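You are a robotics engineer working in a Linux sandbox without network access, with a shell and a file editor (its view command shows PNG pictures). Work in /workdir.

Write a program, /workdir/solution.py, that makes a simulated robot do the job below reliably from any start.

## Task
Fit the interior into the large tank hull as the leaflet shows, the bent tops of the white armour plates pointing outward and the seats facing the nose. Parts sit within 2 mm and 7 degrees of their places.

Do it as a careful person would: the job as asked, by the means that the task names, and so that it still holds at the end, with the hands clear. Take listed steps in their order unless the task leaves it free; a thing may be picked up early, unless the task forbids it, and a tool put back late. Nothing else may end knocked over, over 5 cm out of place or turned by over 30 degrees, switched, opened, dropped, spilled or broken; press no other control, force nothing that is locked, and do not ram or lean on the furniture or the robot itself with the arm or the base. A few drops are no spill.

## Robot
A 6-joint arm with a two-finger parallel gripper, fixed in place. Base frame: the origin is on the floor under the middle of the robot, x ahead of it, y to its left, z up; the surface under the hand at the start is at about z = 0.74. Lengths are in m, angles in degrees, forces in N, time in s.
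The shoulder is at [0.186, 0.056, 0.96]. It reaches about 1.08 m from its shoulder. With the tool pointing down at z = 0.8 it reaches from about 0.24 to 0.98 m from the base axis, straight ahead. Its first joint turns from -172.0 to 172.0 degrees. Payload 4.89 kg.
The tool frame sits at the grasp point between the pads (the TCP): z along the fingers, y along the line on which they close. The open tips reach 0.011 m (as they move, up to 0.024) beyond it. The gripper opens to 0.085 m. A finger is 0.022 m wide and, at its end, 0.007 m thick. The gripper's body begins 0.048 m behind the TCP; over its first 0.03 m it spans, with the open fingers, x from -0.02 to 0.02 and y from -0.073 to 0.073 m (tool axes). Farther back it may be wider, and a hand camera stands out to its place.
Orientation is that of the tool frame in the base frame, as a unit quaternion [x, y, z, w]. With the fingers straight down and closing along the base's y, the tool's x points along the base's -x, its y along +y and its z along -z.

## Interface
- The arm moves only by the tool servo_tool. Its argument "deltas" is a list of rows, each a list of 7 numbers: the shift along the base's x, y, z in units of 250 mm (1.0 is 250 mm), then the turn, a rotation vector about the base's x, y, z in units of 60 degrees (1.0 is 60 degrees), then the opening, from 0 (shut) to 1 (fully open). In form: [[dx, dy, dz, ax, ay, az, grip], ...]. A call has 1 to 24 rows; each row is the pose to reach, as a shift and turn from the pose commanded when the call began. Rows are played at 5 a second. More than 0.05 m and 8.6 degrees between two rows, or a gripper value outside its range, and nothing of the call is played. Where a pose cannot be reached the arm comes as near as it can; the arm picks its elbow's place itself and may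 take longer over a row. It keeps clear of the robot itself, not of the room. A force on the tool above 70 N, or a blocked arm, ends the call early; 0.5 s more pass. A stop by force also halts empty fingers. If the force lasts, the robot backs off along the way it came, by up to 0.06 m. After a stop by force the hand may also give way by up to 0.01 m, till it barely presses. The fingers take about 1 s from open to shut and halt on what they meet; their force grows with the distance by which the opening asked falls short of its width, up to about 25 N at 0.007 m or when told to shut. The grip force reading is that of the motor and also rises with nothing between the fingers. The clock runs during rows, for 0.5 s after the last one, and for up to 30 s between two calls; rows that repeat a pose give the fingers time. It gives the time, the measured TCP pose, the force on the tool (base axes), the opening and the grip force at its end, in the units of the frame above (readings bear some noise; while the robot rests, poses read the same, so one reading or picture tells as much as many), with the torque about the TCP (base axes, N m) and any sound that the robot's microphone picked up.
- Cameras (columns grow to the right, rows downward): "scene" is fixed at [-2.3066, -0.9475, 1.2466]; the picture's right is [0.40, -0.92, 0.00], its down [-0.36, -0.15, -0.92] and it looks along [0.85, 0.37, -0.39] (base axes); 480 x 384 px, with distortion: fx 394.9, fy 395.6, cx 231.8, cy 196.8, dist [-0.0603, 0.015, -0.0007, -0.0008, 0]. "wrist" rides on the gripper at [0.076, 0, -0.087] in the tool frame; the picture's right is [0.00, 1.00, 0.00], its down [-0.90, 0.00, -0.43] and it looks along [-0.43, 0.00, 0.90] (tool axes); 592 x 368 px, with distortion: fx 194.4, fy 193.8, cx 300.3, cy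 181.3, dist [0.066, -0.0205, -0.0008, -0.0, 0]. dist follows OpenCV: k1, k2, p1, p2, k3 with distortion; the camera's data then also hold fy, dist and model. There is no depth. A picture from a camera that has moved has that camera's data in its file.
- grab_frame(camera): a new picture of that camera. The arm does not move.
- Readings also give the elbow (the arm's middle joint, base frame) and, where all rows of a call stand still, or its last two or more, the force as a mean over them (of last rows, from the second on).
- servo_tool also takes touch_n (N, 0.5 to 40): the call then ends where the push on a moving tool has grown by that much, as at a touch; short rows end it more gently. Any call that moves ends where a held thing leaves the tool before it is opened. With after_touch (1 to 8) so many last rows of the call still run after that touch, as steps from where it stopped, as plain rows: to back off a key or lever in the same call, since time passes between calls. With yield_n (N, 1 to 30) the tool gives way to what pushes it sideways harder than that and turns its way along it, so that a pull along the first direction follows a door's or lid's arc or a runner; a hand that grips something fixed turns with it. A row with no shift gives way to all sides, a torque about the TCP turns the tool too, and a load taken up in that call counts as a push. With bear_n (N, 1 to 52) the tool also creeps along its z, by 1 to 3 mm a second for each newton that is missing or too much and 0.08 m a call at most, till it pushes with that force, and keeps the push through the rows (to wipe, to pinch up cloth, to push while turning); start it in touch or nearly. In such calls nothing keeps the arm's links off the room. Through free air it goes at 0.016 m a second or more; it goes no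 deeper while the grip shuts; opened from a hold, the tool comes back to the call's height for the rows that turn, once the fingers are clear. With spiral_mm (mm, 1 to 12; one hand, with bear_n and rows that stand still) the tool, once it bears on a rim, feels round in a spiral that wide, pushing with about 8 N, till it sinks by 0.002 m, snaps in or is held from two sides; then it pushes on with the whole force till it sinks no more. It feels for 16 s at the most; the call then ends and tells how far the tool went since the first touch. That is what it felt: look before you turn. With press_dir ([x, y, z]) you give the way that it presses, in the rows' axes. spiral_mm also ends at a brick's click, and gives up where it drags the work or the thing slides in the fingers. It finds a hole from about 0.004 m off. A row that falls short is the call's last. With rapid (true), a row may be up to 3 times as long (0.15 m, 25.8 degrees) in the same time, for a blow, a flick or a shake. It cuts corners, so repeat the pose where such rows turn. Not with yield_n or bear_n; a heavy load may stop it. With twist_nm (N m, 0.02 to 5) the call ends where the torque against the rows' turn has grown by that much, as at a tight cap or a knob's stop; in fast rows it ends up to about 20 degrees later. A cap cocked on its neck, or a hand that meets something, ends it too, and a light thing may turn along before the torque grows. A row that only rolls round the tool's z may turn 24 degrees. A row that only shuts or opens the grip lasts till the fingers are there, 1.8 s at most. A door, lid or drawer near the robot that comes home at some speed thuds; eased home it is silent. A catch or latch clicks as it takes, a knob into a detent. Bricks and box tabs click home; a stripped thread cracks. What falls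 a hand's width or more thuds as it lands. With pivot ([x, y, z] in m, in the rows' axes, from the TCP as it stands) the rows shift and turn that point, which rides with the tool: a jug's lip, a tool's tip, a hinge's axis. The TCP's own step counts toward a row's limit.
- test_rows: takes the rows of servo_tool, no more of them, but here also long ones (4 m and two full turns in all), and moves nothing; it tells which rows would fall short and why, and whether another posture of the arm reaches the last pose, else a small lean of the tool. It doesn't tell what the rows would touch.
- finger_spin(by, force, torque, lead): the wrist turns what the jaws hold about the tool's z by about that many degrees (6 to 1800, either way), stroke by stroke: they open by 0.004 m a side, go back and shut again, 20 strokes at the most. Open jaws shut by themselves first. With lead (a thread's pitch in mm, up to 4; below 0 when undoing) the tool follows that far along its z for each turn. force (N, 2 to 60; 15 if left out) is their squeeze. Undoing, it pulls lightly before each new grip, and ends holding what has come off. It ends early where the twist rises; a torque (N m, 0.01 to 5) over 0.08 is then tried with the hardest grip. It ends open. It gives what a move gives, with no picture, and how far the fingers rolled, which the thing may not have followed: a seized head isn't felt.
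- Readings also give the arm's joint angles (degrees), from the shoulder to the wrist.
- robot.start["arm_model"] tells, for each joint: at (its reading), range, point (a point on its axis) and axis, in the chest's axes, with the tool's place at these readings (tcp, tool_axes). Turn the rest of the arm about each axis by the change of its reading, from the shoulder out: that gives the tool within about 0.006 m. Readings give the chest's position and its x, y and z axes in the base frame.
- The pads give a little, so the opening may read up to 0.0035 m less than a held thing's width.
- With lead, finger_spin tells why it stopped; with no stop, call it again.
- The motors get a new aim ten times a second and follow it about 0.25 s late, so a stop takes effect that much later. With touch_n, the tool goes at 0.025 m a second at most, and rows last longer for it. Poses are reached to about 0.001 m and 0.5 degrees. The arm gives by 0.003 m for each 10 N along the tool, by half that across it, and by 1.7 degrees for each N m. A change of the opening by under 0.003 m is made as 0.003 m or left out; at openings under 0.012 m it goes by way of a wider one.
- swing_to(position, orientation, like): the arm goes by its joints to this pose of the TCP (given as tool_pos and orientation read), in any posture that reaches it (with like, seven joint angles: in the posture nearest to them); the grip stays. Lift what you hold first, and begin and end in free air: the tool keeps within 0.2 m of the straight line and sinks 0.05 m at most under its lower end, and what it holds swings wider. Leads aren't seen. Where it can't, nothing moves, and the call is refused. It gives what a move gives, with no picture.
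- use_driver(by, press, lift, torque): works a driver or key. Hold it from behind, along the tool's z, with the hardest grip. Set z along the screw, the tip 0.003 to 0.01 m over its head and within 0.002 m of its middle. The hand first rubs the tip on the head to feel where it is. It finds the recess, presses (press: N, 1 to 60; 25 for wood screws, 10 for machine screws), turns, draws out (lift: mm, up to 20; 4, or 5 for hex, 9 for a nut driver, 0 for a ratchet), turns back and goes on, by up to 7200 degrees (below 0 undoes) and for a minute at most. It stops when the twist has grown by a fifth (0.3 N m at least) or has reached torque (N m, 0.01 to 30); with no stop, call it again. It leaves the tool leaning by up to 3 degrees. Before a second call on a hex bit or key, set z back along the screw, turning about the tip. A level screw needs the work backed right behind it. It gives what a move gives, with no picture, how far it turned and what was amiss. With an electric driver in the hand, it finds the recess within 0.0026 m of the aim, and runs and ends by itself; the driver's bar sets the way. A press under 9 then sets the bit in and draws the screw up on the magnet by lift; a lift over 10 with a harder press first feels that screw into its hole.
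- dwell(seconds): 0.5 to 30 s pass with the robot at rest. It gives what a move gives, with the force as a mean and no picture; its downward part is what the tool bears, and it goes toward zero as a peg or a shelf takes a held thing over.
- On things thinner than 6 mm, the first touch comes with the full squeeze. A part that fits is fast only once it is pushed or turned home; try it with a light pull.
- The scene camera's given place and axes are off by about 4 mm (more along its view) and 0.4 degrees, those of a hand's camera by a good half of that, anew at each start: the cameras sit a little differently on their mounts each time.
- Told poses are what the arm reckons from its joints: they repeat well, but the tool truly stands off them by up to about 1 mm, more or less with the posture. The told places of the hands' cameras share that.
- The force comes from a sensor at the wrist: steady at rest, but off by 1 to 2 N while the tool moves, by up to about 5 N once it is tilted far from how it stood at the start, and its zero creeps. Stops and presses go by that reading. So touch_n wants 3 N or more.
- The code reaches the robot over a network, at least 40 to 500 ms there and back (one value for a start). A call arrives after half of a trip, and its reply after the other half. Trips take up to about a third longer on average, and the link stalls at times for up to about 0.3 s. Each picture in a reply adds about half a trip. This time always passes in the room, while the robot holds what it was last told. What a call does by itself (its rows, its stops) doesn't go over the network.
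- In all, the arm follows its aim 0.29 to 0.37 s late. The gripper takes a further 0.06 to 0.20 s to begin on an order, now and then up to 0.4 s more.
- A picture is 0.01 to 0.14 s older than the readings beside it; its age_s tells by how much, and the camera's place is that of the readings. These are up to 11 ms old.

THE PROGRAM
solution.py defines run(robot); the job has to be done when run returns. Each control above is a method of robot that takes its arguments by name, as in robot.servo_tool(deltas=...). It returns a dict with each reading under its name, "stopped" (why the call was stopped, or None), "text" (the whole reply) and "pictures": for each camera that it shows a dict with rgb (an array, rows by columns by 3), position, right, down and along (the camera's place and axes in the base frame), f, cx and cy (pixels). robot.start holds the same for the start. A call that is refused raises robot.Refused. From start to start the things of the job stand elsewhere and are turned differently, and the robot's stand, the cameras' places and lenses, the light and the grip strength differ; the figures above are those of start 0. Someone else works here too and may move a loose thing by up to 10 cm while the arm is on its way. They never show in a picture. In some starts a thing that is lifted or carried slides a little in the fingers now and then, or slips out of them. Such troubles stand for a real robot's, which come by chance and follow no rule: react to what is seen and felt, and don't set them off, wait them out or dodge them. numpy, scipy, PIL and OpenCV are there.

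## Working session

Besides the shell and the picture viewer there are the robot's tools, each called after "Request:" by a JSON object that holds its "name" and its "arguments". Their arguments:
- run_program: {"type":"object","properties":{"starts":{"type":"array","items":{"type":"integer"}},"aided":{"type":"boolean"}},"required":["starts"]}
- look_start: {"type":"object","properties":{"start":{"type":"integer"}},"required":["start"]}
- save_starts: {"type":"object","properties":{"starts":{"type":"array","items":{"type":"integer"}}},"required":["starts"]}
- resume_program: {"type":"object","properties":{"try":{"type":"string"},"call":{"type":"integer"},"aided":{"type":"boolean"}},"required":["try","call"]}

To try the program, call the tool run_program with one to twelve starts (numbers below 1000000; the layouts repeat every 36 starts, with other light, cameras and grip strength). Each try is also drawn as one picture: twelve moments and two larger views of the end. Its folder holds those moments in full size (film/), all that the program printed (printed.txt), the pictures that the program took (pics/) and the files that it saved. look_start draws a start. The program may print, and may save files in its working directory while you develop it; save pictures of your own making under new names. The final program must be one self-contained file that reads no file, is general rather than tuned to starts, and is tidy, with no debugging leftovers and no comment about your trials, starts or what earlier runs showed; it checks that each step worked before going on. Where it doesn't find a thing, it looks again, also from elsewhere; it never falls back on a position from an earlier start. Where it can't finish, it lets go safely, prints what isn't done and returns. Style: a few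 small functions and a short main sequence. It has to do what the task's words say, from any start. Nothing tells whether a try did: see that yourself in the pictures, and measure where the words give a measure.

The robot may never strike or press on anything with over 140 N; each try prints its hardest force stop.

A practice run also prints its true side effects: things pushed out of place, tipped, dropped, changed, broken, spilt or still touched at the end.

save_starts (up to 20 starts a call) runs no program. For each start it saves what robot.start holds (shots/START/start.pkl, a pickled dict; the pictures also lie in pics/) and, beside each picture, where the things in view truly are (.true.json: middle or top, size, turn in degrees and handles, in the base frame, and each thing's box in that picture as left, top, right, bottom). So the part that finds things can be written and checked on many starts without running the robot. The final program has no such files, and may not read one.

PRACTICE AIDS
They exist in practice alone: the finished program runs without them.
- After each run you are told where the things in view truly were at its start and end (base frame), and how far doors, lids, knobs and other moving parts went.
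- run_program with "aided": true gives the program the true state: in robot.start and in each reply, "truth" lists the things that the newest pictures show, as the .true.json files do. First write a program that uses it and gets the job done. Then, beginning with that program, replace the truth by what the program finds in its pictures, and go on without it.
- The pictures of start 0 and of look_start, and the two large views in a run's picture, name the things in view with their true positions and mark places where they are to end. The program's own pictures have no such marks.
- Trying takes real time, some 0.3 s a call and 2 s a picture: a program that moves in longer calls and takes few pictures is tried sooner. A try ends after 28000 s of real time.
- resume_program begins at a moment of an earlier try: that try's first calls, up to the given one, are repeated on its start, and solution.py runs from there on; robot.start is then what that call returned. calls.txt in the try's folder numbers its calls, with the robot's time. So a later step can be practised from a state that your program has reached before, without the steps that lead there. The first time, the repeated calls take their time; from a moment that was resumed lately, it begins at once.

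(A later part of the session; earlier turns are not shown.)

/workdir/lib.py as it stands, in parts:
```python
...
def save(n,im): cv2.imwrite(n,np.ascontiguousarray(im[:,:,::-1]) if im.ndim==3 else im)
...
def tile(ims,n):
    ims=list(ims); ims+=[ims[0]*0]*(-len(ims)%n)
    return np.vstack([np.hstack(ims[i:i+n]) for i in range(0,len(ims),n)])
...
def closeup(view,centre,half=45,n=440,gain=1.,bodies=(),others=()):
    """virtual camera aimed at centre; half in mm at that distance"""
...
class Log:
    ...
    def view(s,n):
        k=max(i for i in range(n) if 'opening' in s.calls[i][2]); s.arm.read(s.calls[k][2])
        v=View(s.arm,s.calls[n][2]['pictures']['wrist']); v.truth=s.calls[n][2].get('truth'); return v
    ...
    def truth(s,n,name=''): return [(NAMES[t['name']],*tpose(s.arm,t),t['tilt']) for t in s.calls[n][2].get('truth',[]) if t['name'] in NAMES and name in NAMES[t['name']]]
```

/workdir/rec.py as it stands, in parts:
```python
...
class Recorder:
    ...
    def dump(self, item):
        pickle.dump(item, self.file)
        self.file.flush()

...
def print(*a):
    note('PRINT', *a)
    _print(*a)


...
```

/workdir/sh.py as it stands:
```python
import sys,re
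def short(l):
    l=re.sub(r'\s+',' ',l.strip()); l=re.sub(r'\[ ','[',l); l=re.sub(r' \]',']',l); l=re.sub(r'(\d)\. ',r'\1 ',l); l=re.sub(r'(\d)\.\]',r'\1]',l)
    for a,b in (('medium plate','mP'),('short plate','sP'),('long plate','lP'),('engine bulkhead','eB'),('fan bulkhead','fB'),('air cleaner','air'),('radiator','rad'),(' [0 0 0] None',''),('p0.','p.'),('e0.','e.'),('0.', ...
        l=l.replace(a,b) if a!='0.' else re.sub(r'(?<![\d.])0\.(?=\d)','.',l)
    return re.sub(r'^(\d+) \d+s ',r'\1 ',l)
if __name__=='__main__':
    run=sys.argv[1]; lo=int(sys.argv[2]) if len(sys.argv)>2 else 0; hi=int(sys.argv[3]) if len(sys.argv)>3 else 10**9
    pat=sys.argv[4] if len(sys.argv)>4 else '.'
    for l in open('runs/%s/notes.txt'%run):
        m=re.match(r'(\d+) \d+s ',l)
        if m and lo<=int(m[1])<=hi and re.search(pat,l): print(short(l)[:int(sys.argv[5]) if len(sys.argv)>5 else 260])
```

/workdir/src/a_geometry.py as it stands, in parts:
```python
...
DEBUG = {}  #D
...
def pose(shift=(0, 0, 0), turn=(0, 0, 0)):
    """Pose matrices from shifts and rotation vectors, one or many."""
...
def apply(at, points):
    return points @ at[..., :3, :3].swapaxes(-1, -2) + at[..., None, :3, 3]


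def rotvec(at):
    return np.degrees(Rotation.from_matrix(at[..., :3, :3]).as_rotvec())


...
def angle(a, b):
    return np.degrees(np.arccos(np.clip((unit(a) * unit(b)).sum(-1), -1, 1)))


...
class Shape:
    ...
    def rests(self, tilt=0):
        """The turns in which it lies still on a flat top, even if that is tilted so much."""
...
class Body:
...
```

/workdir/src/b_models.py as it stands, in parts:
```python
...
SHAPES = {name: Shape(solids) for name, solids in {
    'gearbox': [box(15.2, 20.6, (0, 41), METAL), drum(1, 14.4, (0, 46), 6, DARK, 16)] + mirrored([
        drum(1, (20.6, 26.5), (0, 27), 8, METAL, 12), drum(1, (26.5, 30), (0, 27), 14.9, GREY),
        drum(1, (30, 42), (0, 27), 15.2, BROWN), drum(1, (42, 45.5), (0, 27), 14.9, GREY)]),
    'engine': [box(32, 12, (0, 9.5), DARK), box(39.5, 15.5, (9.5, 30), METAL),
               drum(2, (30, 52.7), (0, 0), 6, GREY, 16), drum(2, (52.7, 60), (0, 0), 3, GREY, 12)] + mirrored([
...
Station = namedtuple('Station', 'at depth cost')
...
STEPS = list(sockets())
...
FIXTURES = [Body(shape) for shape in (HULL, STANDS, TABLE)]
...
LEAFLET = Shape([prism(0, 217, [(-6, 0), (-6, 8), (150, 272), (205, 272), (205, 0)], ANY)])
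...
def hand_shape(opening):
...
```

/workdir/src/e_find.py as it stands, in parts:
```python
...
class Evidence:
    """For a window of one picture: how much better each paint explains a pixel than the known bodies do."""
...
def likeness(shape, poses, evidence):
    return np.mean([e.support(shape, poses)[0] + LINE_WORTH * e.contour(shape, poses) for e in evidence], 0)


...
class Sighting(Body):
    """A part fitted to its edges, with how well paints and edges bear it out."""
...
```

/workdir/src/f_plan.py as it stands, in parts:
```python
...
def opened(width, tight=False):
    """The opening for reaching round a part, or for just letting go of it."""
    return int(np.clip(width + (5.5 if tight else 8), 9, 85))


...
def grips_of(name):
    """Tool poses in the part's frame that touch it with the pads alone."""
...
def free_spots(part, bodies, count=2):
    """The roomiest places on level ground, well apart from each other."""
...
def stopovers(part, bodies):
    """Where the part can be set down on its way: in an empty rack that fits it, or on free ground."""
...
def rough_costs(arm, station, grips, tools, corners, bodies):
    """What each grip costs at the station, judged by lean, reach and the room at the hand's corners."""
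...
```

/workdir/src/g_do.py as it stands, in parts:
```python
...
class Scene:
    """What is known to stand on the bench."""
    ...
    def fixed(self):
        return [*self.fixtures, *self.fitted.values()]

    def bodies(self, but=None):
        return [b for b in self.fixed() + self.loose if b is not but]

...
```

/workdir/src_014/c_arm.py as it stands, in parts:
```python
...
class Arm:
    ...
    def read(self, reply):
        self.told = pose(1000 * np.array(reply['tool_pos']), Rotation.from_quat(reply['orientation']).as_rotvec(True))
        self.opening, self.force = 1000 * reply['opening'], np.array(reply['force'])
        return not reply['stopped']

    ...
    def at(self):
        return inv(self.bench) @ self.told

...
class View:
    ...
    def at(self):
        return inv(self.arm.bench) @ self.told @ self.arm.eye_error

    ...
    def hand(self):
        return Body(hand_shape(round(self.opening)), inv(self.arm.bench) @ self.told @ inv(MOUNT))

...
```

View /workdir/runs/020_start109/film.png

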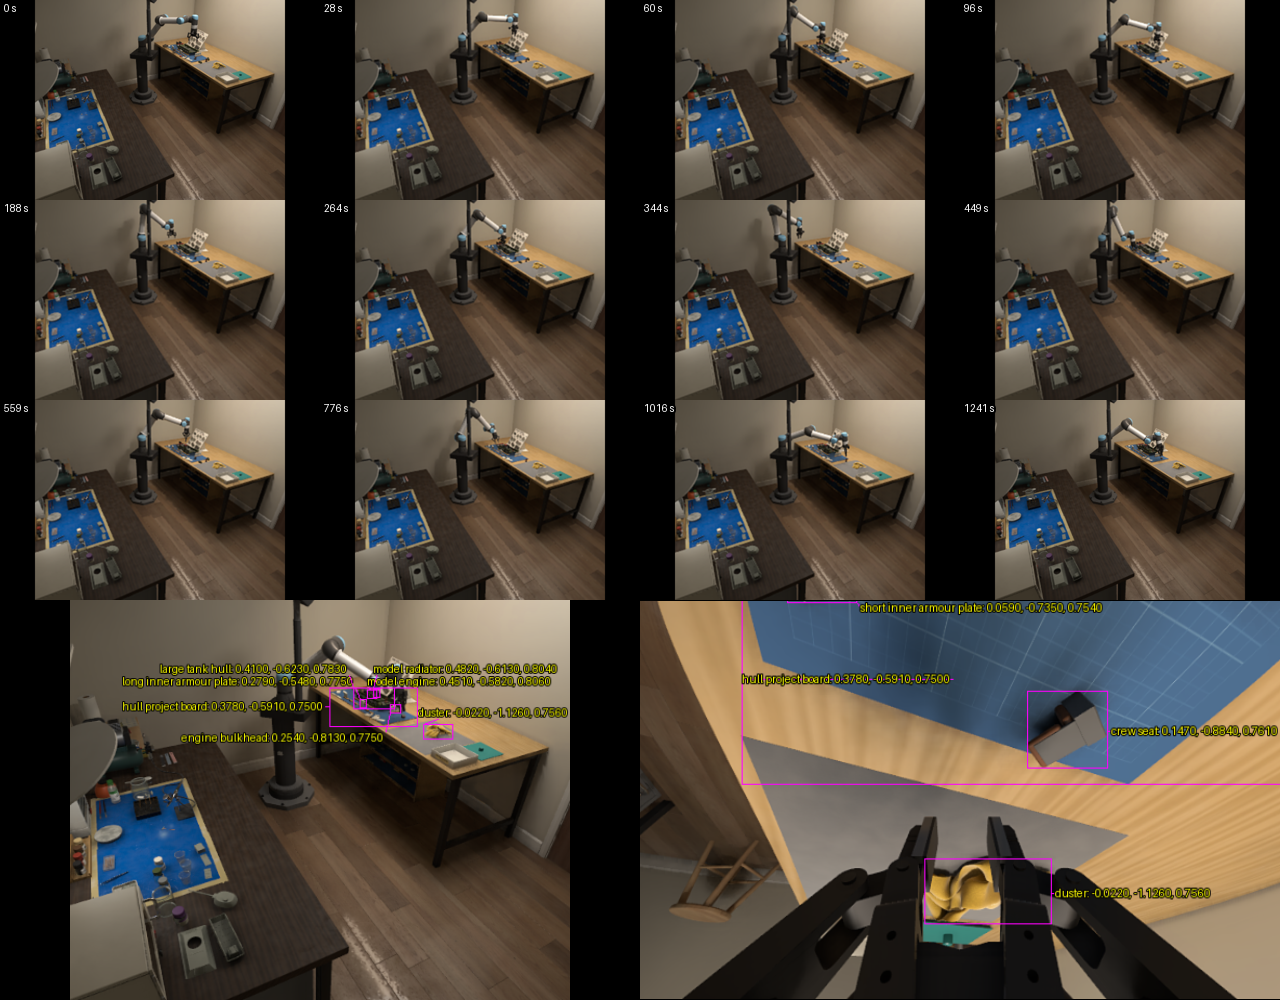

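```bash
cd /workdir && cat >> lib.py <<'E'
def scene_at(L,n):
    k=max(i for i in L.states if i<=n and L.states[i]); lf,fitted,loose=L.states[k]; sc=Scene()
    def S(nm,at):
        b=Body(SHAPES[nm],at); b.name=nm; b.views=[]; b.edges=b.trust=.9; return b
    sc.fixtures+=[Body(LEAFLET,a) for a in lf]; sc.fitted={k:S(*v) for k,v in fitted.items()}; sc.loose=[S(*v) for v in loose]
    L.arm.read([c for c in L.calls[:n+1] if 'opening' in c[2]][-1][2]); return sc
def showchain():
    return ' '.join('[%d,%d d%d t%.0f w%.0f L%.0f h%.0f c%.1f]'%(*st.at[:2,3],st.depth,angle(st.at[:3,2],Z),g.width,angle((st.at@g.at)[:3,2],-Z),np.degrees(np.arctan2((st.at@g.at)[1,0],(st.at@g.at)[0,0])),c) for st,g,c in DEBUG['chain'][0])+' n%d'%DEBUG['chain'][1]
E
cat > t.py <<'E'
from lib import *
L=Log('020_start109'); sc=scene_at(L,426); arm=L.arm
part=[p for p in sc.loose if p.name=='seat'][0]; loose=[p for p in sc.loose if p is not part]; fixed=sc.fixed()
print(part.middle,part.at[:3,:3],'robot at',inv(arm.bench)[:3,3])
print(SHAPES['seat'].rests(12)[:,2,:3],SHAPES['seat'].rests()[:,2,:3])
print(free_spots(part,fixed+loose))
grips=grips_of('seat'); tools=np.array([g.at for g in grips]); print(len(grips),Counter(g.width for g in grips))
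corners = np.float32([apply(g.at, np.resize(hand_shape(opened(g.width, True)).corners, (96, 3))) for g in grips])
sts=[Station(part.at,0,0),*STEPS[8][1],*stopovers(part,fixed+loose)]
cost=np.array([rough_costs(arm,s,grips,tools,corners,fixed) for s in sts])
print(np.isfinite(cost).sum(1))
ok=np.isfinite(cost[0]); print([(s.at[:2,3].round(),s.at[2,:3].round(),(ok&np.isfinite(c)).sum()) for s,c in zip(sts,cost) if (ok&np.isfinite(c)).any() and abs(s.at[2,1])<.9])
ims=[closeup(L.view(n),(-166,-57,17),50,400,1.5,[Body(SHAPES['seat'],[x for x in L.notes if x[0]==306 and x[1]=='plan'][0][2][0][1])],FIXTURES) for n in (304,306,309)]
save('v/a.png',tile(ims,3))
E
python3 t.py
```

```text
[370.58  -0.6   13.12] [[-0.    0.5   0.87]
 [ 0.01  0.87 -0.5 ]
 [-1.    0.01 -0.01]] robot at [-150.47 -730.29 -747.63]
[[-0.    0.    1.  ]
 [ 1.   -0.    0.  ]
 [-0.   -1.   -0.01]
 [-0.    1.   -0.01]
 [-0.8  -0.   -0.6 ]] [[-0.    0.    1.  ]
 [-1.   -0.    0.  ]
 [ 1.   -0.    0.  ]
 [-0.   -1.   -0.01]
 [-0.    1.   -0.01]
 [-0.8  -0.   -0.6 ]]
[array([360.,   0.,   0.]), array([-480.,    0.,   -8.])]
5658 Counter({26: 4800, 6.8: 858})
[ 542  936  824  766  827  832  821  637  827  804  142   67  142  200  141   67  142  206  262  424  306  134  297  401  239  117  301  431  253  119  246  372  286
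  134  361  152  357  517  345  155  341  493 1067 1300  970 1284 1076 1287  943 1245  227  222   98  208  227  221  101  212  199  412  482  472  201  427  475  480
  201  427  475  474  199  410  482  472  577  579  236  517  590  591  251  511]
[(array([352.,  10.]), array([-1.,  0., -0.]), np.int64(542)), (array([342.,  -0.]), array([-1., -0., -1.]), np.int64(126)), (array([348., -12.]), array([-1., -0., -1.]), np.int64(54)), (array([360., -18.]), array([-1., -0., -1.]), np.int64(120)), (array([372., -12.]), array([-1., -0., -1.]), np.int64(258)), (array([378.,   0.]), array([-1., -0., -1.]), np.int64(306)), (array([372.,  12.]), array([-1., -0., -1.]), np.int64(147)), (array([360.,  18.]), array([-1., -0., -1.]), np.int64(302)), (array([348.,  12.]), array([-1., -0., -1.]), np.int64(356)), (array([-498.,   -0.]), array([-1., -0., -1.]), np.int64(332)), (array([-492.,  -12.]), array([-1., -0., -1.]), np.int64(334)), (array([-480.,  -18.]), array([-1., -0., -1.]), np.int64(134)), (array([-468.,  -12.]), array([-1., -0., -1.]), np.int64(276)), (array([-462.,    0.]), array([-1., -0., -1.]), np.int64(356)), (array([-468.,   12.]), array([-1., -0., -1.]), np.int64(356)), (array([-480.,   18.]), array([-1., -0., -1.]), np.int64(178)), (array([-492.,   12.]), array([-1., -0., -1.]), np.int64(342))]
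```

View /workdir/v/a.png

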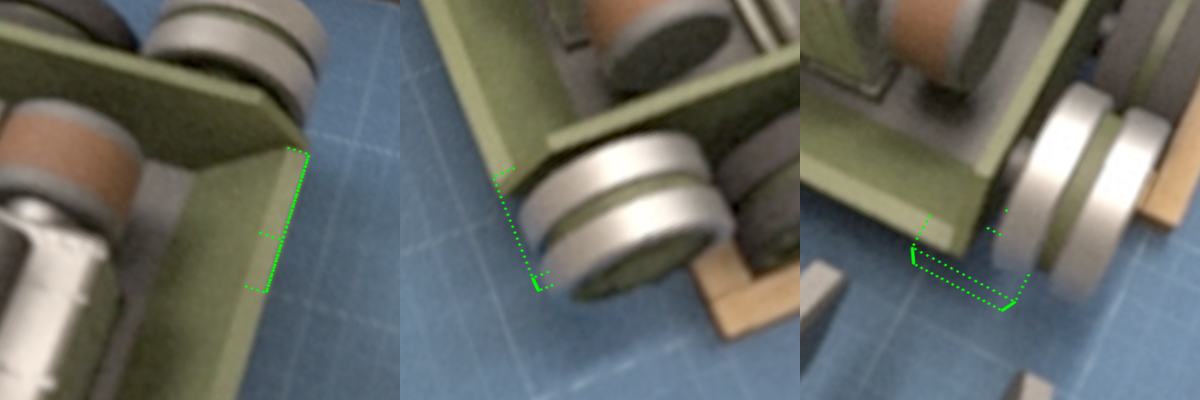

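```bash
cd /workdir && python3 sh.py 020_start105 370 433 . 280 | grep -v -E 'reached|hover|follow'; echo; python3 sh.py 020_start107 449 538 . 280 | grep -v -E 'reached|follow'; echo; python3 sh.py 020_start107 153 242 'check|plan|again|PRINT' 300
```

```text
370 check <mP [83 50.4 56] t0 p.57 e.89S> -> <mP [83.1 50.9 55.5] t1 p.33 e.87S> <mP [83.1 50.9 55.5] t1 p.33 e.87S>
370 SEATED <mP [83.1 50.9 55.5] t1 p.33 e.87S> [.1 .5 -.5] [-1.4 -0 .1]
374 check <sP [366.3 -206.4 4.4] t97 p.79 e.96> -> <sP [367 -207 3.5] t97 p.78 e.86> <sP [367 -207.1 3.4] t96 p.77 e.89>
374 plan <sP [367 -207.1 3.4] t96 p.77 e.89> [387,-187 d0 w30 L18 h-135 c2.2] [330,-130 d0 w30 L23 h-45 c2.2] [330,-130 d0 w30 L56 h135 c3.7] [40,-153 d10 w30 L34 h90 c4.3] [40,-153 d10 w13 L11 h0 c1.7] [126,46 d8 w13 L11 h0 c1.8] n6
376 before <sP [367 -207.1 3.4] t96 p.77 e.89> <sP [367.1 -207.1 3.6] t97 p.78 e.87> <sP [367.2 -207.1 3.6] t97 p.82 e.88>
380 lifted True 30 29.90 [.7 -.4 -1.4]
382 in hand <sP [350 -149.6 76.8] t90 p.83 e.80> <sP [348.6 -148.2 77.2] t102 p.69 e.85> [-1.7 0 -1.2] -11.66 29.90
385 landed [0 0] [.5 -.1 .4] [-.3 1.8 -2]
391 check <sP [350 -150 6.4] t90 p.77 e.89> -> <sP [350 -150.4 6.2] t89 p.86 e.76> <sP [350 -150.4 6.2] t89 p.86 e.91>
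391 plan <sP [350 -150.4 6.2] t89 p.86 e.91> [330,-130 d0 w30 L55 h135 c3.6] [40,-153 d10 w30 L34 h90 c4.3] [40,-153 d10 w13 L11 h0 c1.7] [126,46 d8 w13 L11 h0 c1.8] n4
391 PRINT no free way was found for the arm
395 check <sP [350 -150.4 6.2] t89 p.86 e.91> -> <sP [350 -150.3 6.2] t89 p.84 e.86> <sP [350 -150.3 6.3] t89 p.84 e.87>
395 plan <sP [350 -150.3 6.3] t89 p.84 e.87> [330,-130 d0 w30 L55 h136 c3.8] [40,-153 d10 w30 L34 h90 c4.4] [40,-153 d10 w13 L11 h180 c2.0] [126,46 d8 w13 L11 h180 c2.0] n4
398 before <sP [350 -150.3 6.3] t89 p.84 e.87> <sP [350 -150.3 6.2] t89 p.86 e.87> <sP [350 -150.4 6.2] t89 p.91 e.96>
402 lifted True 30 29.90 [2.2 -5 1.1]
404 in hand <sP [40 -148.5 98.2] t0 p-.33 e.55> <sP [40 -148.7 97.5] t1 p-.32 e.94> [.6 0 1] .58 29.90
407 landed [0 0] [-.5 -.4 7.8] [.4 1.7 -4.4]
408 pushed [0 -.6 -.1] [1.1 2.4 -1.6]
414 check <sP [40 -148.6 28] t0 p.84 e.87> -> <sP [39.8 -147.8 27.8] t1 p.47 e.83S> <sP [39.8 -147.8 27.8] t1 p.47 e.83S>
414 plan <sP [39.8 -147.8 27.8] t1 p.47 e.83S> [39,-152 d0 w13 L1 h0 c1.7] [126,46 d8 w13 L0 h0 c1.8] n2
417 before <sP [39.8 -147.8 27.8] t1 p.47 e.83S> <sP [39.8 -147.8 27.7] t1 p.61 e.85S> <sP [39.8 -147.9 27.7] t1 p.91 e.93>
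421 lifted True 12.80 12.90 [-.5 .4 -1.1]
423 in hand <sP [125.6 49.2 125.9] t1 p.03 e.81> <sP [126.4 49.3 125.6] t2 p.02 e.75> [.7 .1 .3] 1.96 12.90
426 landed [0 0] [-.1 .5 -.1] [-1.4 -.3 -.3]
433 check <sP [126 50.4 56] t0 p.47 e.83S> -> <sP [125.9 51.2 55.5] t3 p.33 e.90S> <sP [125.9 51.2 55.5] t3 p.33 e.90S>
433 SEATED <sP [125.9 51.2 55.5] t3 p.33 e.90S> [-.1 .8 -.5] [-2.8 0 -.2]

449 check <mP [83 50.4 56] t0 p.56 e.92S> -> <mP [83 50.7 55.4] t1 p.36 e.93S> <mP [83 50.7 55.4] t1 p.36 e.93S>
449 SEATED <mP [83 50.7 55.4] t1 p.36 e.93S> [0 .3 -.6] [-1 0 .1]
453 check <sP [363.9 -178.1 6] t89 p.81 e.91> -> <sP [364.2 -178.1 6.2] t89 p.80 e.86> <sP [364.2 -178.1 6.2] t89 p.80 e.86>
453 plan <sP [364.2 -178.1 6.2] t89 p.80 e.86> [376,-202 d0 w30 L55 h-63 c3.6] [-40,-153 d10 w30 L34 h-90 c4.3] [-40,-153 d10 w13 L11 h-180 c1.7] [126,46 d8 w13 L11 h0 c1.8] n4
455 before <sP [364.2 -178.1 6.2] t89 p.80 e.86> <sP [364.2 -178.1 6.3] t90 p.81 e.83> <sP [364.2 -178.1 6.3] t90 p.83 e.78>
459 lifted True 30 30.00 [-3.4 -1.6 -4.7]
461 in hand <sP [-40 -158.7 96.6] t0 p.36 e.77> <sP [-40.1 -156.8 96.4] t1 p.38 e.85> [-1.6 -0 1.1] -1.61 30.00
462 hover [.6 1.8 2]
464 landed [0 0] [.2 -.2 9.4] [1.4 -1.8 3.7]
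465 pushed [-.2 -.2 1.1] [1.9 -1.7 7.3]
471 check <sP [-40 -157.4 28] t0 p.80 e.86> -> <sP [-40 -160.3 27] t7 p.60 e.92S> <sP [-40 -160.3 27] t7 p.60 e.92S>
471 plan <sP [-40 -160.3 27] t7 p.60 e.92S> [-40,-152 d0 w13 L13 h-179 c1.7] [126,46 d8 w13 L11 h0 c1.8] n2
473 before <sP [-40 -160.3 27] t7 p.60 e.92S> <sP [-40 -160.3 27] t7 p.66 e.91S> <sP [-39.9 -160.3 27] t7 p.84 e.91>
477 lifted True 12.80 13.20 [.2 0 .1]
480 in hand <sP [127.3 49.7 126] t0 p-.03 e.73> <sP [127.9 49.7 123.3] t3 p-.03 e.88> [-0 0 2.8] 2.57 12.90
481 hover [-1.1 .8 .3]
483 landed [0 0] [-.1 -.5 10.2] [.7 -1.7 1.2]
485 landed [1.1 0] [1.7 .2 10.2] [.4 -1.6 1.1]
487 landed [-1.1 -0] [-1.6 -.5 9.8] [1 -.8 1]
489 landed [0 1.1] [.3 .7 10.6] [-.6 -.6 .4]
491 landed [-0 -1.1] [-0 -.7 10.3] [.2 -.5 1.1]
493 landed [0 0] [.2 -.2 10.2] [.7 -1.2 0]
495 landed [1.1 1.1] [1.4 .6 10.3] [-.3 -1.5 2]
497 landed [-1.1 -1.1] [-1.5 -.3 10.3] [.6 -1.9 -.5]
499 landed [1.1 -1.1] [1.2 -.9 10.1] [.9 -1.3 .8]
501 landed [-1.1 1.1] [-.9 .7 10.2] [-.1 -.8 .5]
503 landed [2.2 0] [1.9 0 10.3] [.1 -1.3 -.4]
505 landed [-2.2 -0] [-2.9 -.1 8.5] [.1 -1.8 .5]
506 pushed [-3.4 .1 8.1] [.6 -.9 .6]
513 check <sP [126 50.4 56] t0 p.60 e.92S> -> <sP [127 52.3 55] t4 p.46 e.80S> <sP [127 52.3 55] t4 p.46 e.80S>
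513 plan <sP [127 52.3 55] t4 p.46 e.80S> [126,45 d0 w13 L4 h180 c1.8] [126,46 d8 w13 L0 h180 c1.9] n2
516 before <sP [127 52.3 55] t4 p.46 e.80S> <sP [127 52.2 55] t5 p.51 e.80S> <sP [127 52.2 55] t5 p.67 e.83>
526 check <sP [126 50.4 56] t0 p.46 e.80S> -> <sP [127.3 52.4 55.2] t5 p.48 e.77S> <sP [127.3 52.4 55.2] t5 p.48 e.77S>
526 plan <sP [127.3 52.4 55.2] t5 p.48 e.77S> [127,45 d0 w13 L5 h180 c1.8] [126,46 d8 w13 L0 h180 c1.9] n2
528 before <sP [127.3 52.4 55.2] t5 p.48 e.77S> <sP [127.3 52.4 55.2] t5 p.53 e.77S> <sP [127.3 52.4 55.2] t5 p.67 e.77>
538 check <sP [126 50.4 56] t0 p.48 e.77S> -> <sP [126.8 52 55.4] t4 p.37 e.82S> <sP [126.8 52 55.4] t4 p.37 e.82S>
538 SEATED <sP [126.8 52 55.4] t4 p.37 e.82S> [.8 1.6 -.6] [-3.9 0 -.3]

153 check <rad [-58 -44 55.6] t0 p.65 e.91S> -> <rad [-57.7 -43.8 55.3] t0 p.81 e.82S> <rad [-57.7 -43.8 55.3] t0 p.81 e.82S>
157 check <locker [417.6 94.5 6.1] t28 p.92 e.92> -> <locker [417.7 94.6 5.8] t28 p.94 e.89> <locker [417.5 94.5 5.3] t152 p.87 e.94>
157 plan <locker [417.5 94.5 5.3] t152 p.87 e.94> [421,96 d0 w56 L39 h28 c2.6] [-367,-157 d0 w56 L22 h-135 c3.0] [-367,-157 d0 w56 L34 h45 c4.3] [-360,-150 d0 w56 L56 h-135 c3.7] [-360,-150 d0 w22 L0 h-45 c1.8] [28,0 d5 w22 L0 h90 c2.0] n11
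176 check <locker [-360 -150 10.7] t90 p.87 e.94> -> <locker [-360.6 -150.6 11.2] t88 p.98 e.82> <locker [-361 -151 11.2] t91 p.94 e.85>
176 plan <locker [-361 -151 11.2] t91 p.94 e.85> [-368,-158 d0 w56 L35 h45 c4.3] [-360,-150 d0 w56 L56 h180 c3.7] [-360,-150 d0 w22 L0 h-90 c1.8] [28,0 d5 w22 L0 h-90 c2.0] n4
195 check <locker [-360 -150 10.4] t0 p.94 e.85> -> <locker [-359.2 -150.7 10.6] t1 p.93 e.64> <locker [-359 -150.9 10.6] t90 p.97 e.69>
199 again <locker [-359.1 -150.8 9.8] t179 p.95 e.88> <locker [-359.1 -150.7 9.8] t179 p.96 e.88> <locker [-359.1 -150.7 9.8] t179 p.96 e.88>
199 plan <locker [-359.1 -150.7 9.8] t179 p.96 e.88> [-358,-150 d0 w22 L45 h-88 c2.8] [-367,-142 d0 w22 L45 h135 c4.6] [-367,-142 d0 w22 L56 h135 c3.5] [28,0 d5 w22 L34 h-90 c5.3] n70
217 check <locker [-360 -150 28] t90 p.96 e.88> -> <locker [-360.5 -149.3 27.8] t90 p.94 e.78> <locker [-360.5 -149.3 27.9] t90 p.94 e.78>
217 plan <locker [-360.5 -149.3 27.9] t90 p.94 e.78> [-367,-141 d0 w22 L56 h132 c3.5] [28,0 d5 w22 L34 h-90 c5.3] n16
242 check <locker [28 0 38.5] t0 p.94 e.78> -> <locker [28.1 -.2 38.2] t0 p.79 e.92S> <locker [28.1 -.2 38.2] t0 p.79 e.92S>
```

```bash
cd /workdir && cat > t.py <<'E'
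import re,glob,collections,numpy as np
D=collections.defaultdict(list)
for f in glob.glob('runs/020_*/notes.txt'):
    for l in open(f):
        m=re.match(r'\d+ \d+s (check|in hand|before|review)',l)
        if not m: continue
        ss=re.findall(r'<([a-z ]+) \[[^\]]*\] t(\d+) p(-?[\d.]+) e([\d.]+)(S?)>',l)
        n,t,p,e,s=ss[-1]
        if float(e)>.4: D[n.split()[-1] if 'plate' in n else n,m[1]+s].append((float(e),float(p)))
for k in sorted(D):
    a=np.array(D[k]); print(k,len(a),'e',np.percentile(a[:,0],[0,20,50,100]).round(2),'p',np.percentile(a[:,1],[0,50]).round(2))
E
python3 t.py
```

```text
('air cleaner', 'before') 4 e [0.94 0.95 0.98 0.99] p [0.82 0.88]
('air cleaner', 'check') 4 e [0.88 0.9  0.94 0.98] p [0.83 0.86]
('air cleaner', 'checkS') 4 e [0.88 0.9  0.91 0.93] p [1.11 1.11]
('air cleaner', 'in hand') 4 e [0.7  0.77 0.82 0.87] p [0.93 1.  ]
('air cleaner', 'reviewS') 3 e [0.92 0.92 0.93 0.93] p [1.17 1.18]
('engine', 'before') 4 e [0.65 0.75 0.81 0.85] p [0.82 0.88]
('engine', 'check') 4 e [0.8  0.81 0.82 0.85] p [0.78 0.86]
('engine', 'checkS') 7 e [0.77 0.77 0.82 0.85] p [0.59 0.62]
('engine', 'in hand') 4 e [0.74 0.75 0.78 0.83] p [0.54 0.62]
('engine', 'reviewS') 3 e [0.78 0.8  0.84 0.85] p [0.59 0.62]
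('engine bulkhead', 'before') 3 e [0.96 0.97 0.99 1.  ] p [0.31 0.4 ]
('engine bulkhead', 'checkS') 6 e [0.81 0.86 0.89 0.96] p [0.24 0.4 ]
('engine bulkhead', 'in hand') 3 e [0.81 0.81 0.82 0.83] p [0.14 0.23]
('engine bulkhead', 'reviewS') 3 e [0.71 0.73 0.76 0.84] p [0.23 0.24]
('fan bulkhead', 'before') 3 e [0.72 0.78 0.86 0.9 ] p [0.58 0.6 ]
('fan bulkhead', 'checkS') 6 e [0.83 0.84 0.85 0.89] p [0.82 0.91]
('fan bulkhead', 'in hand') 3 e [0.76 0.78 0.81 0.87] p [0.43 0.55]
('fan bulkhead', 'reviewS') 3 e [0.84 0.84 0.85 0.86] p [0.97 1.01]
('gearbox', 'before') 5 e [0.72 0.74 0.74 0.77] p [0.64 0.89]
('gearbox', 'check') 11 e [0.58 0.67 0.69 0.74] p [0.56 0.81]
('gearbox', 'checkS') 4 e [0.63 0.67 0.7  0.74] p [0.82 0.82]
('gearbox', 'in hand') 5 e [0.58 0.61 0.64 0.69] p [0.7  0.78]
('gearbox', 'reviewS') 3 e [0.59 0.61 0.65 0.74] p [0.97 0.98]
('locker', 'before') 11 e [0.7  0.8  0.89 0.99] p [0.84 0.92]
('locker', 'check') 11 e [0.69 0.85 0.91 0.94] p [0.72 0.94]
('locker', 'checkS') 8 e [0.89 0.91 0.92 0.96] p [0.79 0.8 ]
('locker', 'in hand') 11 e [0.58 0.75 0.81 0.98] p [-0.22  0.81]
('locker', 'reviewS') 6 e [0.89 0.91 0.92 0.96] p [0.8  0.85]
('plate', 'before') 38 e [0.77 0.85 0.94 1.  ] p [0.27 0.84]
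('plate', 'check') 19 e [0.79 0.83 0.87 0.93] p [0.57 0.8 ]
('plate', 'checkS') 38 e [0.77 0.84 0.89 0.96] p [0.22 0.46]
('plate', 'in hand') 35 e [0.68 0.8  0.88 0.98] p [-0.38  0.26]
('plate', 'reviewS') 18 e [0.74 0.81 0.86 0.93] p [0.3  0.43]
('radiator', 'before') 8 e [0.59 0.59 0.64 0.69] p [0.53 0.91]
('radiator', 'check') 1 e [0.68 0.68 0.68 0.68] p [0.87 0.87]
('radiator', 'checkS') 15 e [0.65 0.77 0.8  0.91] p [0.65 0.78]
('radiator', 'in hand') 8 e [0.53 0.6  0.66 0.77] p [0.26 0.74]
('radiator', 'reviewS') 6 e [0.62 0.69 0.7  0.75] p [0.96 1.02]
('seat', 'before') 8 e [0.63 0.69 0.79 0.91] p [0.6  0.78]
('seat', 'check') 16 e [0.55 0.69 0.78 0.92] p [0.58 0.71]
('seat', 'checkS') 7 e [0.67 0.68 0.71 0.78] p [1.   1.06]
('seat', 'in hand') 7 e [0.62 0.68 0.79 0.9 ] p [0.93 1.  ]
('seat', 'reviewS') 6 e [0.61 0.62 0.66 0.73] p [1.09 1.13]
```

```bash
cd /workdir && cat > t.py <<'E'
from lib import *
L=Log('020_start107')
ims=[closeup(L.view(n),c,42,300,1.6) for n,c in ((155,(417,94,6)),(157,(417,94,6)),(174,(-360,-150,10)),(176,(-360,-150,10)),(193,(-360,-150,10)),(195,(-360,-150,10)),(240,(28,0,38)),(242,(28,0,38)))]
for n in (157,176,195): print(L.truth(n,'locker'))
L=Log('020_start109'); ims+=[closeup(L.view(n),c,42,300,1.6) for n,c in ((257,(452,-89,3)),(259,(452,-89,3)),(276,(70,0,38)),(278,(70,0,38)))]
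save('v/a.png',tile(ims,4))
E
python3 t.py
```

```text
[('locker', array([417.62,  94.93,   7.12]), 28.0, 29), ('locker', array([439.48, -91.05,   3.12]), -5.0, 0)]
[('locker', array([-360.99, -150.15,   12.12]), -134.0, 90), ('locker', array([439.48, -91.05,   3.12]), -5.0, 0)]
[('locker', array([-358.87, -150.86,   11.12]), -180.0, 180), ('locker', array([439.48, -91.05,   3.12]), -5.0, 0)]
```

View /workdir/v/a.png

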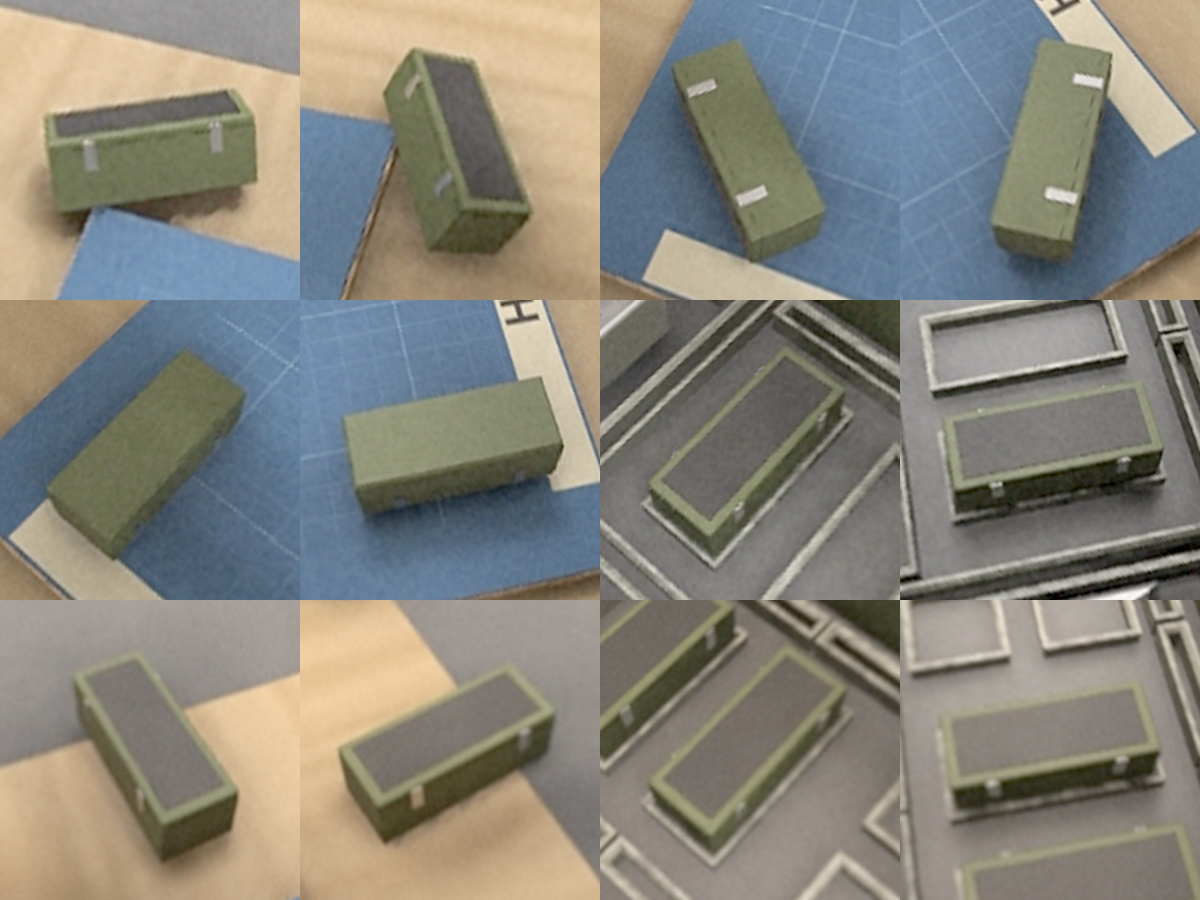

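```bash
cd /workdir && cat > t.py <<'E'
from lib import *
import re
cnt=0
for d in sorted(glob.glob('runs/020_*')):
    lines=[l for l in open(d+'/notes.txt') if ' in hand ' in l]
    if not lines: continue
    L=Log(d[5:]); N=[x for x in L.notes if x[1]=='in hand']
    for l,(n,_,((nm,a),(_,b))) in zip(lines,N):
        cnt+=1
        e=[float(x) for x in re.findall(r' e([\d.]+)',l)]; p=[float(x) for x in re.findall(r' p(-?[\d.]+)',l)]
        sh=SHAPES[nm]; ma,mb=Body(sh,a).middle,Body(sh,b).middle; turn=norm(rotvec(b@inv(a)))
        T=sorted(L.truth(n,nm),key=lambda t:norm(t[1]-ma))
        off=T[0][1]-ma if T else None
        if norm(mb-ma)>1.5 or turn>3 or (T and norm(off)>2): print(d[-3:],n,nm,'e',e,'p',p,'est',mb-ma,'%.1f'%turn,'true',off,T and T[0][3],'tilt',angle(a[:3,2],Z).round(),angle(b[:3,2],Z).round())
print(cnt)
E
python3 t.py
```

```text
102 128 radiator e [0.58, 0.6] p [0.29, 0.26] est [ 0.18 -0.01  0.08] 1.5 true [-0.39  0.03 -6.02] 2 tilt 0.0 2.0
102 166 radiator e [0.55, 0.53] p [0.67, 0.57] est [-4.95  0.14 -2.17] 9.6 true [-0.81 -0.46  0.46] 1 tilt 0.0 10.0
102 187 locker e [0.62, 0.81] p [0.92, 0.95] est [-0.01 -0.5  -2.02] 1.7 true [-0.87 -0.15 -0.92] 2 tilt 0.0 1.0
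102 245 seat e [0.56, 0.67] p [1.07, 1.0] est [-2.77 -0.02 -3.74] 5.2 true [-0.81 -0.15  0.82] 0 tilt 0.0 6.0
102 295 engine bulkhead e [0.7, 0.82] p [0.27, 0.23] est [ 0.03 -5.94  0.27] 9.5 true [-0.87 -0.58  0.4 ] 0 tilt 0.0 9.0
102 316 fan bulkhead e [0.78, 0.76] p [0.52, 0.43] est [-0.07 -6.28 -5.94] 9.8 true [-1.11 -0.31  0.9 ] 0 tilt 0.0 10.0
102 360 medium plate e [0.43, 0.84] p [0.54, 0.76] est [ 0.1  -1.69 -1.01] 2.7 true [-0.68 -1.9   0.31] 3 tilt 0.0 3.0
102 521 short plate e [0.34, 0.78] p [0.7, 0.74] est [ 0.22  0.6  -2.71] 1.1 true [-0.26 -0.75  0.04] 91 tilt 90.0 90.0
105 229 seat e [0.81, 0.86] p [1.34, 1.36] est [ 0.87 -0.02 -1.34] 0.1 true [ 0.03  0.43 -0.13] 0 tilt 0.0 0.0
105 252 engine bulkhead e [0.88, 0.81] p [0.11, 0.14] est [ 0.07  0.37 -2.89] 0.9 true [ 0.39 -0.31  0.89] 0 tilt 0.0 1.0
105 274 fan bulkhead e [0.85, 0.87] p [0.58, 0.58] est [-0.01  0.21 -2.66] 0.7 true [0.39 0.66 0.68] 0 tilt 1.0 1.0
105 382 short plate e [0.8, 0.85] p [0.83, 0.69] est [-1.44  1.45  0.43] 11.7 true [0.4  0.98 0.79] 91 tilt 90.0 102.0
105 469 medium plate e [0.83, 0.98] p [0.6, 0.95] est [ 5.41 -0.08 -1.16] 10.2 true [-0.27  0.47 -0.78] 1 tilt 0.0 10.0
107 51 gearbox e [0.44, 0.62] p [0.75, 0.78] est [0.04 1.15 0.59] 0.7 true [0.38 2.31 1.5 ] 0 tilt 0.0 0.0
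107 94 air cleaner e [0.38, 0.81] p [0.9, 0.93] est [ 0.01  1.73 -0.5 ] 1.4 true [0.64 1.75 1.05] 1 tilt 0.0 2.0
107 136 radiator e [0.71, 0.73] p [0.75, 0.76] est [-0.28  0.02 -2.3 ] 0.5 true [-0.14 -0.08 -1.9 ] 2 tilt 0.0 1.0
107 186 locker e [0.31, 0.58] p [0.68, 0.64] est [-2.83 -0.04 -2.89] 12.7 true [1.61 0.44 0.32] 178 tilt 0.0 13.0
107 254 locker e [0.74, 0.74] p [0.8, 0.97] est [0.   0.34 0.84] 2.0 true [0.84 1.71 1.29] 0 tilt 0.0 2.0
107 297 seat e [0.69, 0.7] p [1.01, 1.11] est [-2.93  0.07 -8.62] 6.6 true [-0.2   0.31  1.42] 0 tilt 0.0 7.0
107 320 engine bulkhead e [0.72, 0.83] p [0.19, 0.24] est [-0.01  5.83 -2.58] 8.6 true [0.14 1.1  1.35] 0 tilt 0.0 9.0
107 341 fan bulkhead e [0.77, 0.81] p [0.52, 0.55] est [-0.05  0.24 -3.04] 0.2 true [ 0.33  0.74 -0.21] 3 tilt 0.0 0.0
107 363 long plate e [0.67, 0.75] p [0.17, 0.16] est [-0.49 -0.04 -2.64] 0.8 true [-0.65  0.54  1.41] 1 tilt 0.0 1.0
107 438 medium plate e [0.76, 0.88] p [-0.03, -0.02] est [-0.58 -0.01  0.37] 0.3 true [-0.89  0.72  2.45] 0 tilt 0.0 0.0
107 461 short plate e [0.77, 0.85] p [0.36, 0.38] est [-0.    1.88 -0.16] 1.8 true [-186.56   89.14  -89.46] 90 tilt 0.0 1.0
107 480 short plate e [0.73, 0.88] p [-0.03, -0.03] est [ 0.53  0.03 -2.73] 2.6 true [ 1.07  0.81 -0.88] 4 tilt 0.0 3.0
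107 550 long plate e [0.73, 0.76] p [0.25, 0.29] est [1.19 0.07 0.14] 0.1 true [ 0.74 -0.04  1.92] 1 tilt 0.0 0.0
107 591 medium plate e [0.78, 0.81] p [0.52, 0.58] est [ 0.68 -0.01  0.61] 0.9 true [1.63 0.15 2.17] 1 tilt 1.0 1.0
107 627 short plate e [0.52, 0.83] p [0.8, 0.81] est [-1.01 -0.   -1.11] 1.2 true [-0.14  0.08  1.99] 91 tilt 90.0 91.0
109 70 gearbox e [0.28, 0.65] p [0.62, 0.82] est [-0.23 -0.46 -6.06] 0.5 true [-0.34 -1.05 -5.86] 0 tilt 0.0 0.0
80
```

```bash
cd /workdir && cat > t.py <<'E'
from lib import *
import re
out=[]
for d in sorted(glob.glob('runs/020_*')):
    if ' in hand ' not in open(d+'/notes.txt').read(): continue
    L=Log(d[5:]); N=[x for x in L.notes if x[1]=='in hand']
    for (n,_,((nm,a),(_,b))) in N:
        sc=scene_at(L,n); view=L.view(n); tool=view.hand.at; sh=SHAPES[nm]; others=sc.bodies()
        ev=[Evidence(view,others,Body(sh,a).middle)]; held=inv(tool)@a
        R=[]
        for drop in (0,2,4,6,8):
            for turn in (0,-6,6):
                st=pose(-drop*Z)@tool@pose(turn=turn*Y)@held
                s=Sighting(nm,st,[view],ev,others,freedom=(.04,.1,.3,.05,.5,.05),axes=tool[:3,:3],about=inv(held)[:3,3],rounds=((1.5,0),(1,0)))
                ch=inv(tool)@s.at@inv(held); R.append((s.edges,s.paints,likeness(sh,s.at[None],ev)[0],drop,turn,ch[2,3],rotvec(ch)[1]))
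        T=sorted(L.truth(n,nm),key=lambda t:norm(t[1]-Body(sh,a).middle))
        out.append((d[-3:],n,nm,np.array(R),T[0][1]-Body(sh,a).middle if T else 0*X,T and T[0][3]))
pickle.dump(out,open('ih.pkl','wb'))
for d,n,nm,R,off,t in out:
    k=R[:,0].argmax(); j=R[:,2].argmax()
    if abs(R[k,5])>1.5 or abs(R[k,6])>2.5 or abs(R[j,5])>1.5 or abs(R[j,6])>2.5 or -50<off[2]<-.5: print(d,n,nm,'still',R[0,[0,2]],'bestE',R[k,[0,2,5,6]],'bestL',R[j,[0,2,5,6]],'true',off[2].round(1),t)
E
python3 t.py
```

```text
102 106 air cleaner still [  0.86 995.31] bestE [  0.86 995.31   0.04  -0.03] bestL [   0.52 1118.53    3.87   -6.04] true 0.1 1
102 128 radiator still [  0.63 957.41] bestE [  0.63 957.41  -0.06  -0.3 ] bestL [   0.45 1204.53    7.93   -0.  ] true -6.0 2
102 166 radiator still [   0.6  1254.96] bestE [   0.63 1187.87    2.01   -0.08] bestL [   0.6  1254.96    0.05    0.08] true 0.5 1
102 187 locker still [   0.67 1441.39] bestE [   0.74 1450.97    1.84   -0.64] bestL [   0.49 1525.72    3.94   -5.75] true -0.9 2
102 222 locker still [   0.72 1319.27] bestE [   0.81 1353.74    1.46   -0.08] bestL [   0.81 1353.74    1.46   -0.08] true -0.6 1
102 245 seat still [   0.6  1161.71] bestE [   0.62 1297.81    5.68   -5.98] bestL [   0.62 1297.81    5.68   -5.98] true 0.8 0
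102 267 seat still [  0.73 932.76] bestE [  0.73 932.76   0.1   -0.05] bestL [   0.63 1066.4     1.69   -0.5 ] true 0.9 0
102 295 engine bulkhead still [   0.66 1478.17] bestE [   0.75 1279.17   -0.01    5.98] bestL [   0.63 1504.52    5.96   -5.83] true 0.4 0
102 316 fan bulkhead still [  0.82 984.89] bestE [  0.83 980.85   3.91  -0.13] bestL [   0.74 1029.83    1.96    6.06] true 0.9 0
102 337 long plate still [  0.79 647.39] bestE [  0.81 616.88   3.93   0.25] bestL [  0.77 673.41   1.9    0.11] true 0.5 1
102 360 medium plate still [   0.44 1166.85] bestE [   0.67 1389.37    0.97    5.62] bestL [   0.67 1389.37    0.97    5.62] true 0.3 3
102 403 short plate still [  0.56 917.12] bestE [   0.92 1281.09    0.88   -0.49] bestL [   0.92 1281.09    0.88   -0.49] true -0.9 1
102 421 short plate still [  0.7 331.1] bestE [  0.81 328.56   1.89  -0.19] bestL [  0.7  331.1    0.06   0.06] true -0.0 1
102 480 medium plate still [   0.53 1521.78] bestE [   0.85 1529.73    1.07   -0.99] bestL [   0.85 1529.73    1.07   -0.99] true -0.7 1
102 521 short plate still [   0.64 2083.42] bestE [   0.79 2273.81    1.85   -0.22] bestL [   0.79 2273.81    1.85   -0.22] true 0.0 91
102 540 short plate still [   0.6  1463.22] bestE [   0.65 1362.04    1.78    0.29] bestL [   0.6  1463.22    0.31    0.12] true -0.1 0
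105 143 radiator still [   0.65 1270.32] bestE [   0.65 1270.32   -0.03    0.03] bestL [   0.62 1274.95   -0.05    5.85] true 0.9 1
105 206 seat still [   0.58 1125.61] bestE [   0.58 1125.61    0.05   -0.25] bestL [   0.39 1238.22    2.15   -5.68] true 0.2 0
105 274 fan bulkhead still [   0.87 1029.66] bestE [   0.87 1029.66   -0.01   -0.01] bestL [   0.78 1102.63    3.91    6.05] true 0.7 0
105 382 short plate still [   0.79 2451.12] bestE [   0.79 2451.12    0.01    0.01] bestL [   0.78 2461.16    1.56   -0.74] true 0.8 91
105 404 short plate still [  0.9  599.25] bestE [  0.9  599.25   0.31   0.54] bestL [  0.9  599.25   0.31   0.54] true -0.6 2
105 469 medium plate still [   0.88 1093.47] bestE [   0.96 1057.08    1.8     0.18] bestL [   0.36 1095.95    3.25    0.38] true -0.8 1
107 51 gearbox still [   0.44 3246.61] bestE [   0.51 2882.99    2.09   -5.78] bestL [   0.44 3246.61   -0.25   -0.04] true 1.5 0
107 94 air cleaner still [  0.55 979.25] bestE [   0.61 1008.65    2.05   -5.78] bestL [   0.61 1008.65    2.05   -5.78] true 1.1 1
107 136 radiator still [   0.73 1309.54] bestE [   0.76 1190.68    1.93   -0.07] bestL [   0.63 1440.81    4.05   -5.74] true -1.9 2
107 167 locker still [   0.98 2049.44] bestE [   0.98 2049.44    0.04   -0.19] bestL [   0.68 2118.69    1.7    -5.73] true 1.3 91
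107 186 locker still [   0.29 1580.37] bestE [   0.52 1837.35    0.9    -0.42] bestL [   0.34 1968.09    4.2     5.84] true 0.3 178
107 208 locker still [  0.67 182.42] bestE [  0.78 108.9    1.38  -6.08] bestL [  0.67 182.42  -0.11  -0.2 ] true 1.6 91
107 254 locker still [   0.74 1083.87] bestE [   0.74 1083.87    0.05    0.07] bestL [   0.65 1479.76    1.91   -5.81] true 1.3 0
107 297 seat still [   0.68 1209.1 ] bestE [   0.78 1268.32    7.76   -6.14] bestL [   0.62 1314.02    6.09   -5.75] true 1.4 0
107 320 engine bulkhead still [   0.71 1279.32] bestE [   0.77 1236.89    1.98    0.02] bestL [   0.71 1279.32   -0.01    0.09] true 1.4 0
107 341 fan bulkhead still [  0.76 862.48] bestE [  0.77 910.81   3.91  -0.1 ] bestL [  0.71 989.49   0.     6.07] true -0.2 3
107 363 long plate still [  0.68 612.32] bestE [  0.76 471.94   2.02  -6.23] bestL [  0.68 612.32  -0.15  -0.26] true 1.4 1
107 399 medium plate still [   0.78 2274.59] bestE [   0.78 2274.59   -0.16   -0.19] bestL [   0.57 2553.63    3.46   -6.54] true 1.1 91
107 438 medium plate still [  0.77 396.47] bestE [  0.83 265.27   1.98   0.08] bestL [  0.77 396.47  -0.12  -0.23] true 2.5 0
107 461 short plate still [   0.75 1348.46] bestE [   0.75 1348.46   -0.01   -0.18] bestL [   0.63 1381.14    5.02   -6.22] true -89.5 90
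107 480 short plate still [  0.75 319.31] bestE [  0.87 181.04   3.94   0.16] bestL [  0.75 319.31  -0.02  -0.01] true -0.9 4
107 550 long plate still [  0.71 628.98] bestE [  0.72 522.6    1.92  -0.12] bestL [  0.71 628.98  -0.03  -0.07] true 1.9 1
107 627 short plate still [   0.66 1951.68] bestE [   0.73 1661.17   -0.04   -6.13] bestL [   0.66 1951.68   -0.1    -0.39] true 2.0 91
107 664 short plate still [  0.75 398.63] bestE [  0.79 266.75   1.91  -0.06] bestL [  0.75 398.63  -0.11  -0.28] true 1.7 0
109 70 gearbox still [   0.29 2078.26] bestE [   0.55 3647.23    6.31    0.21] bestL [   0.55 3647.23    6.31    0.21] true -5.9 0
109 268 locker still [   0.73 1250.77] bestE [   0.73 1250.77   -0.06   -0.04] bestL [   0.27 1320.19    5.78   -6.44] true 0.4 0
```

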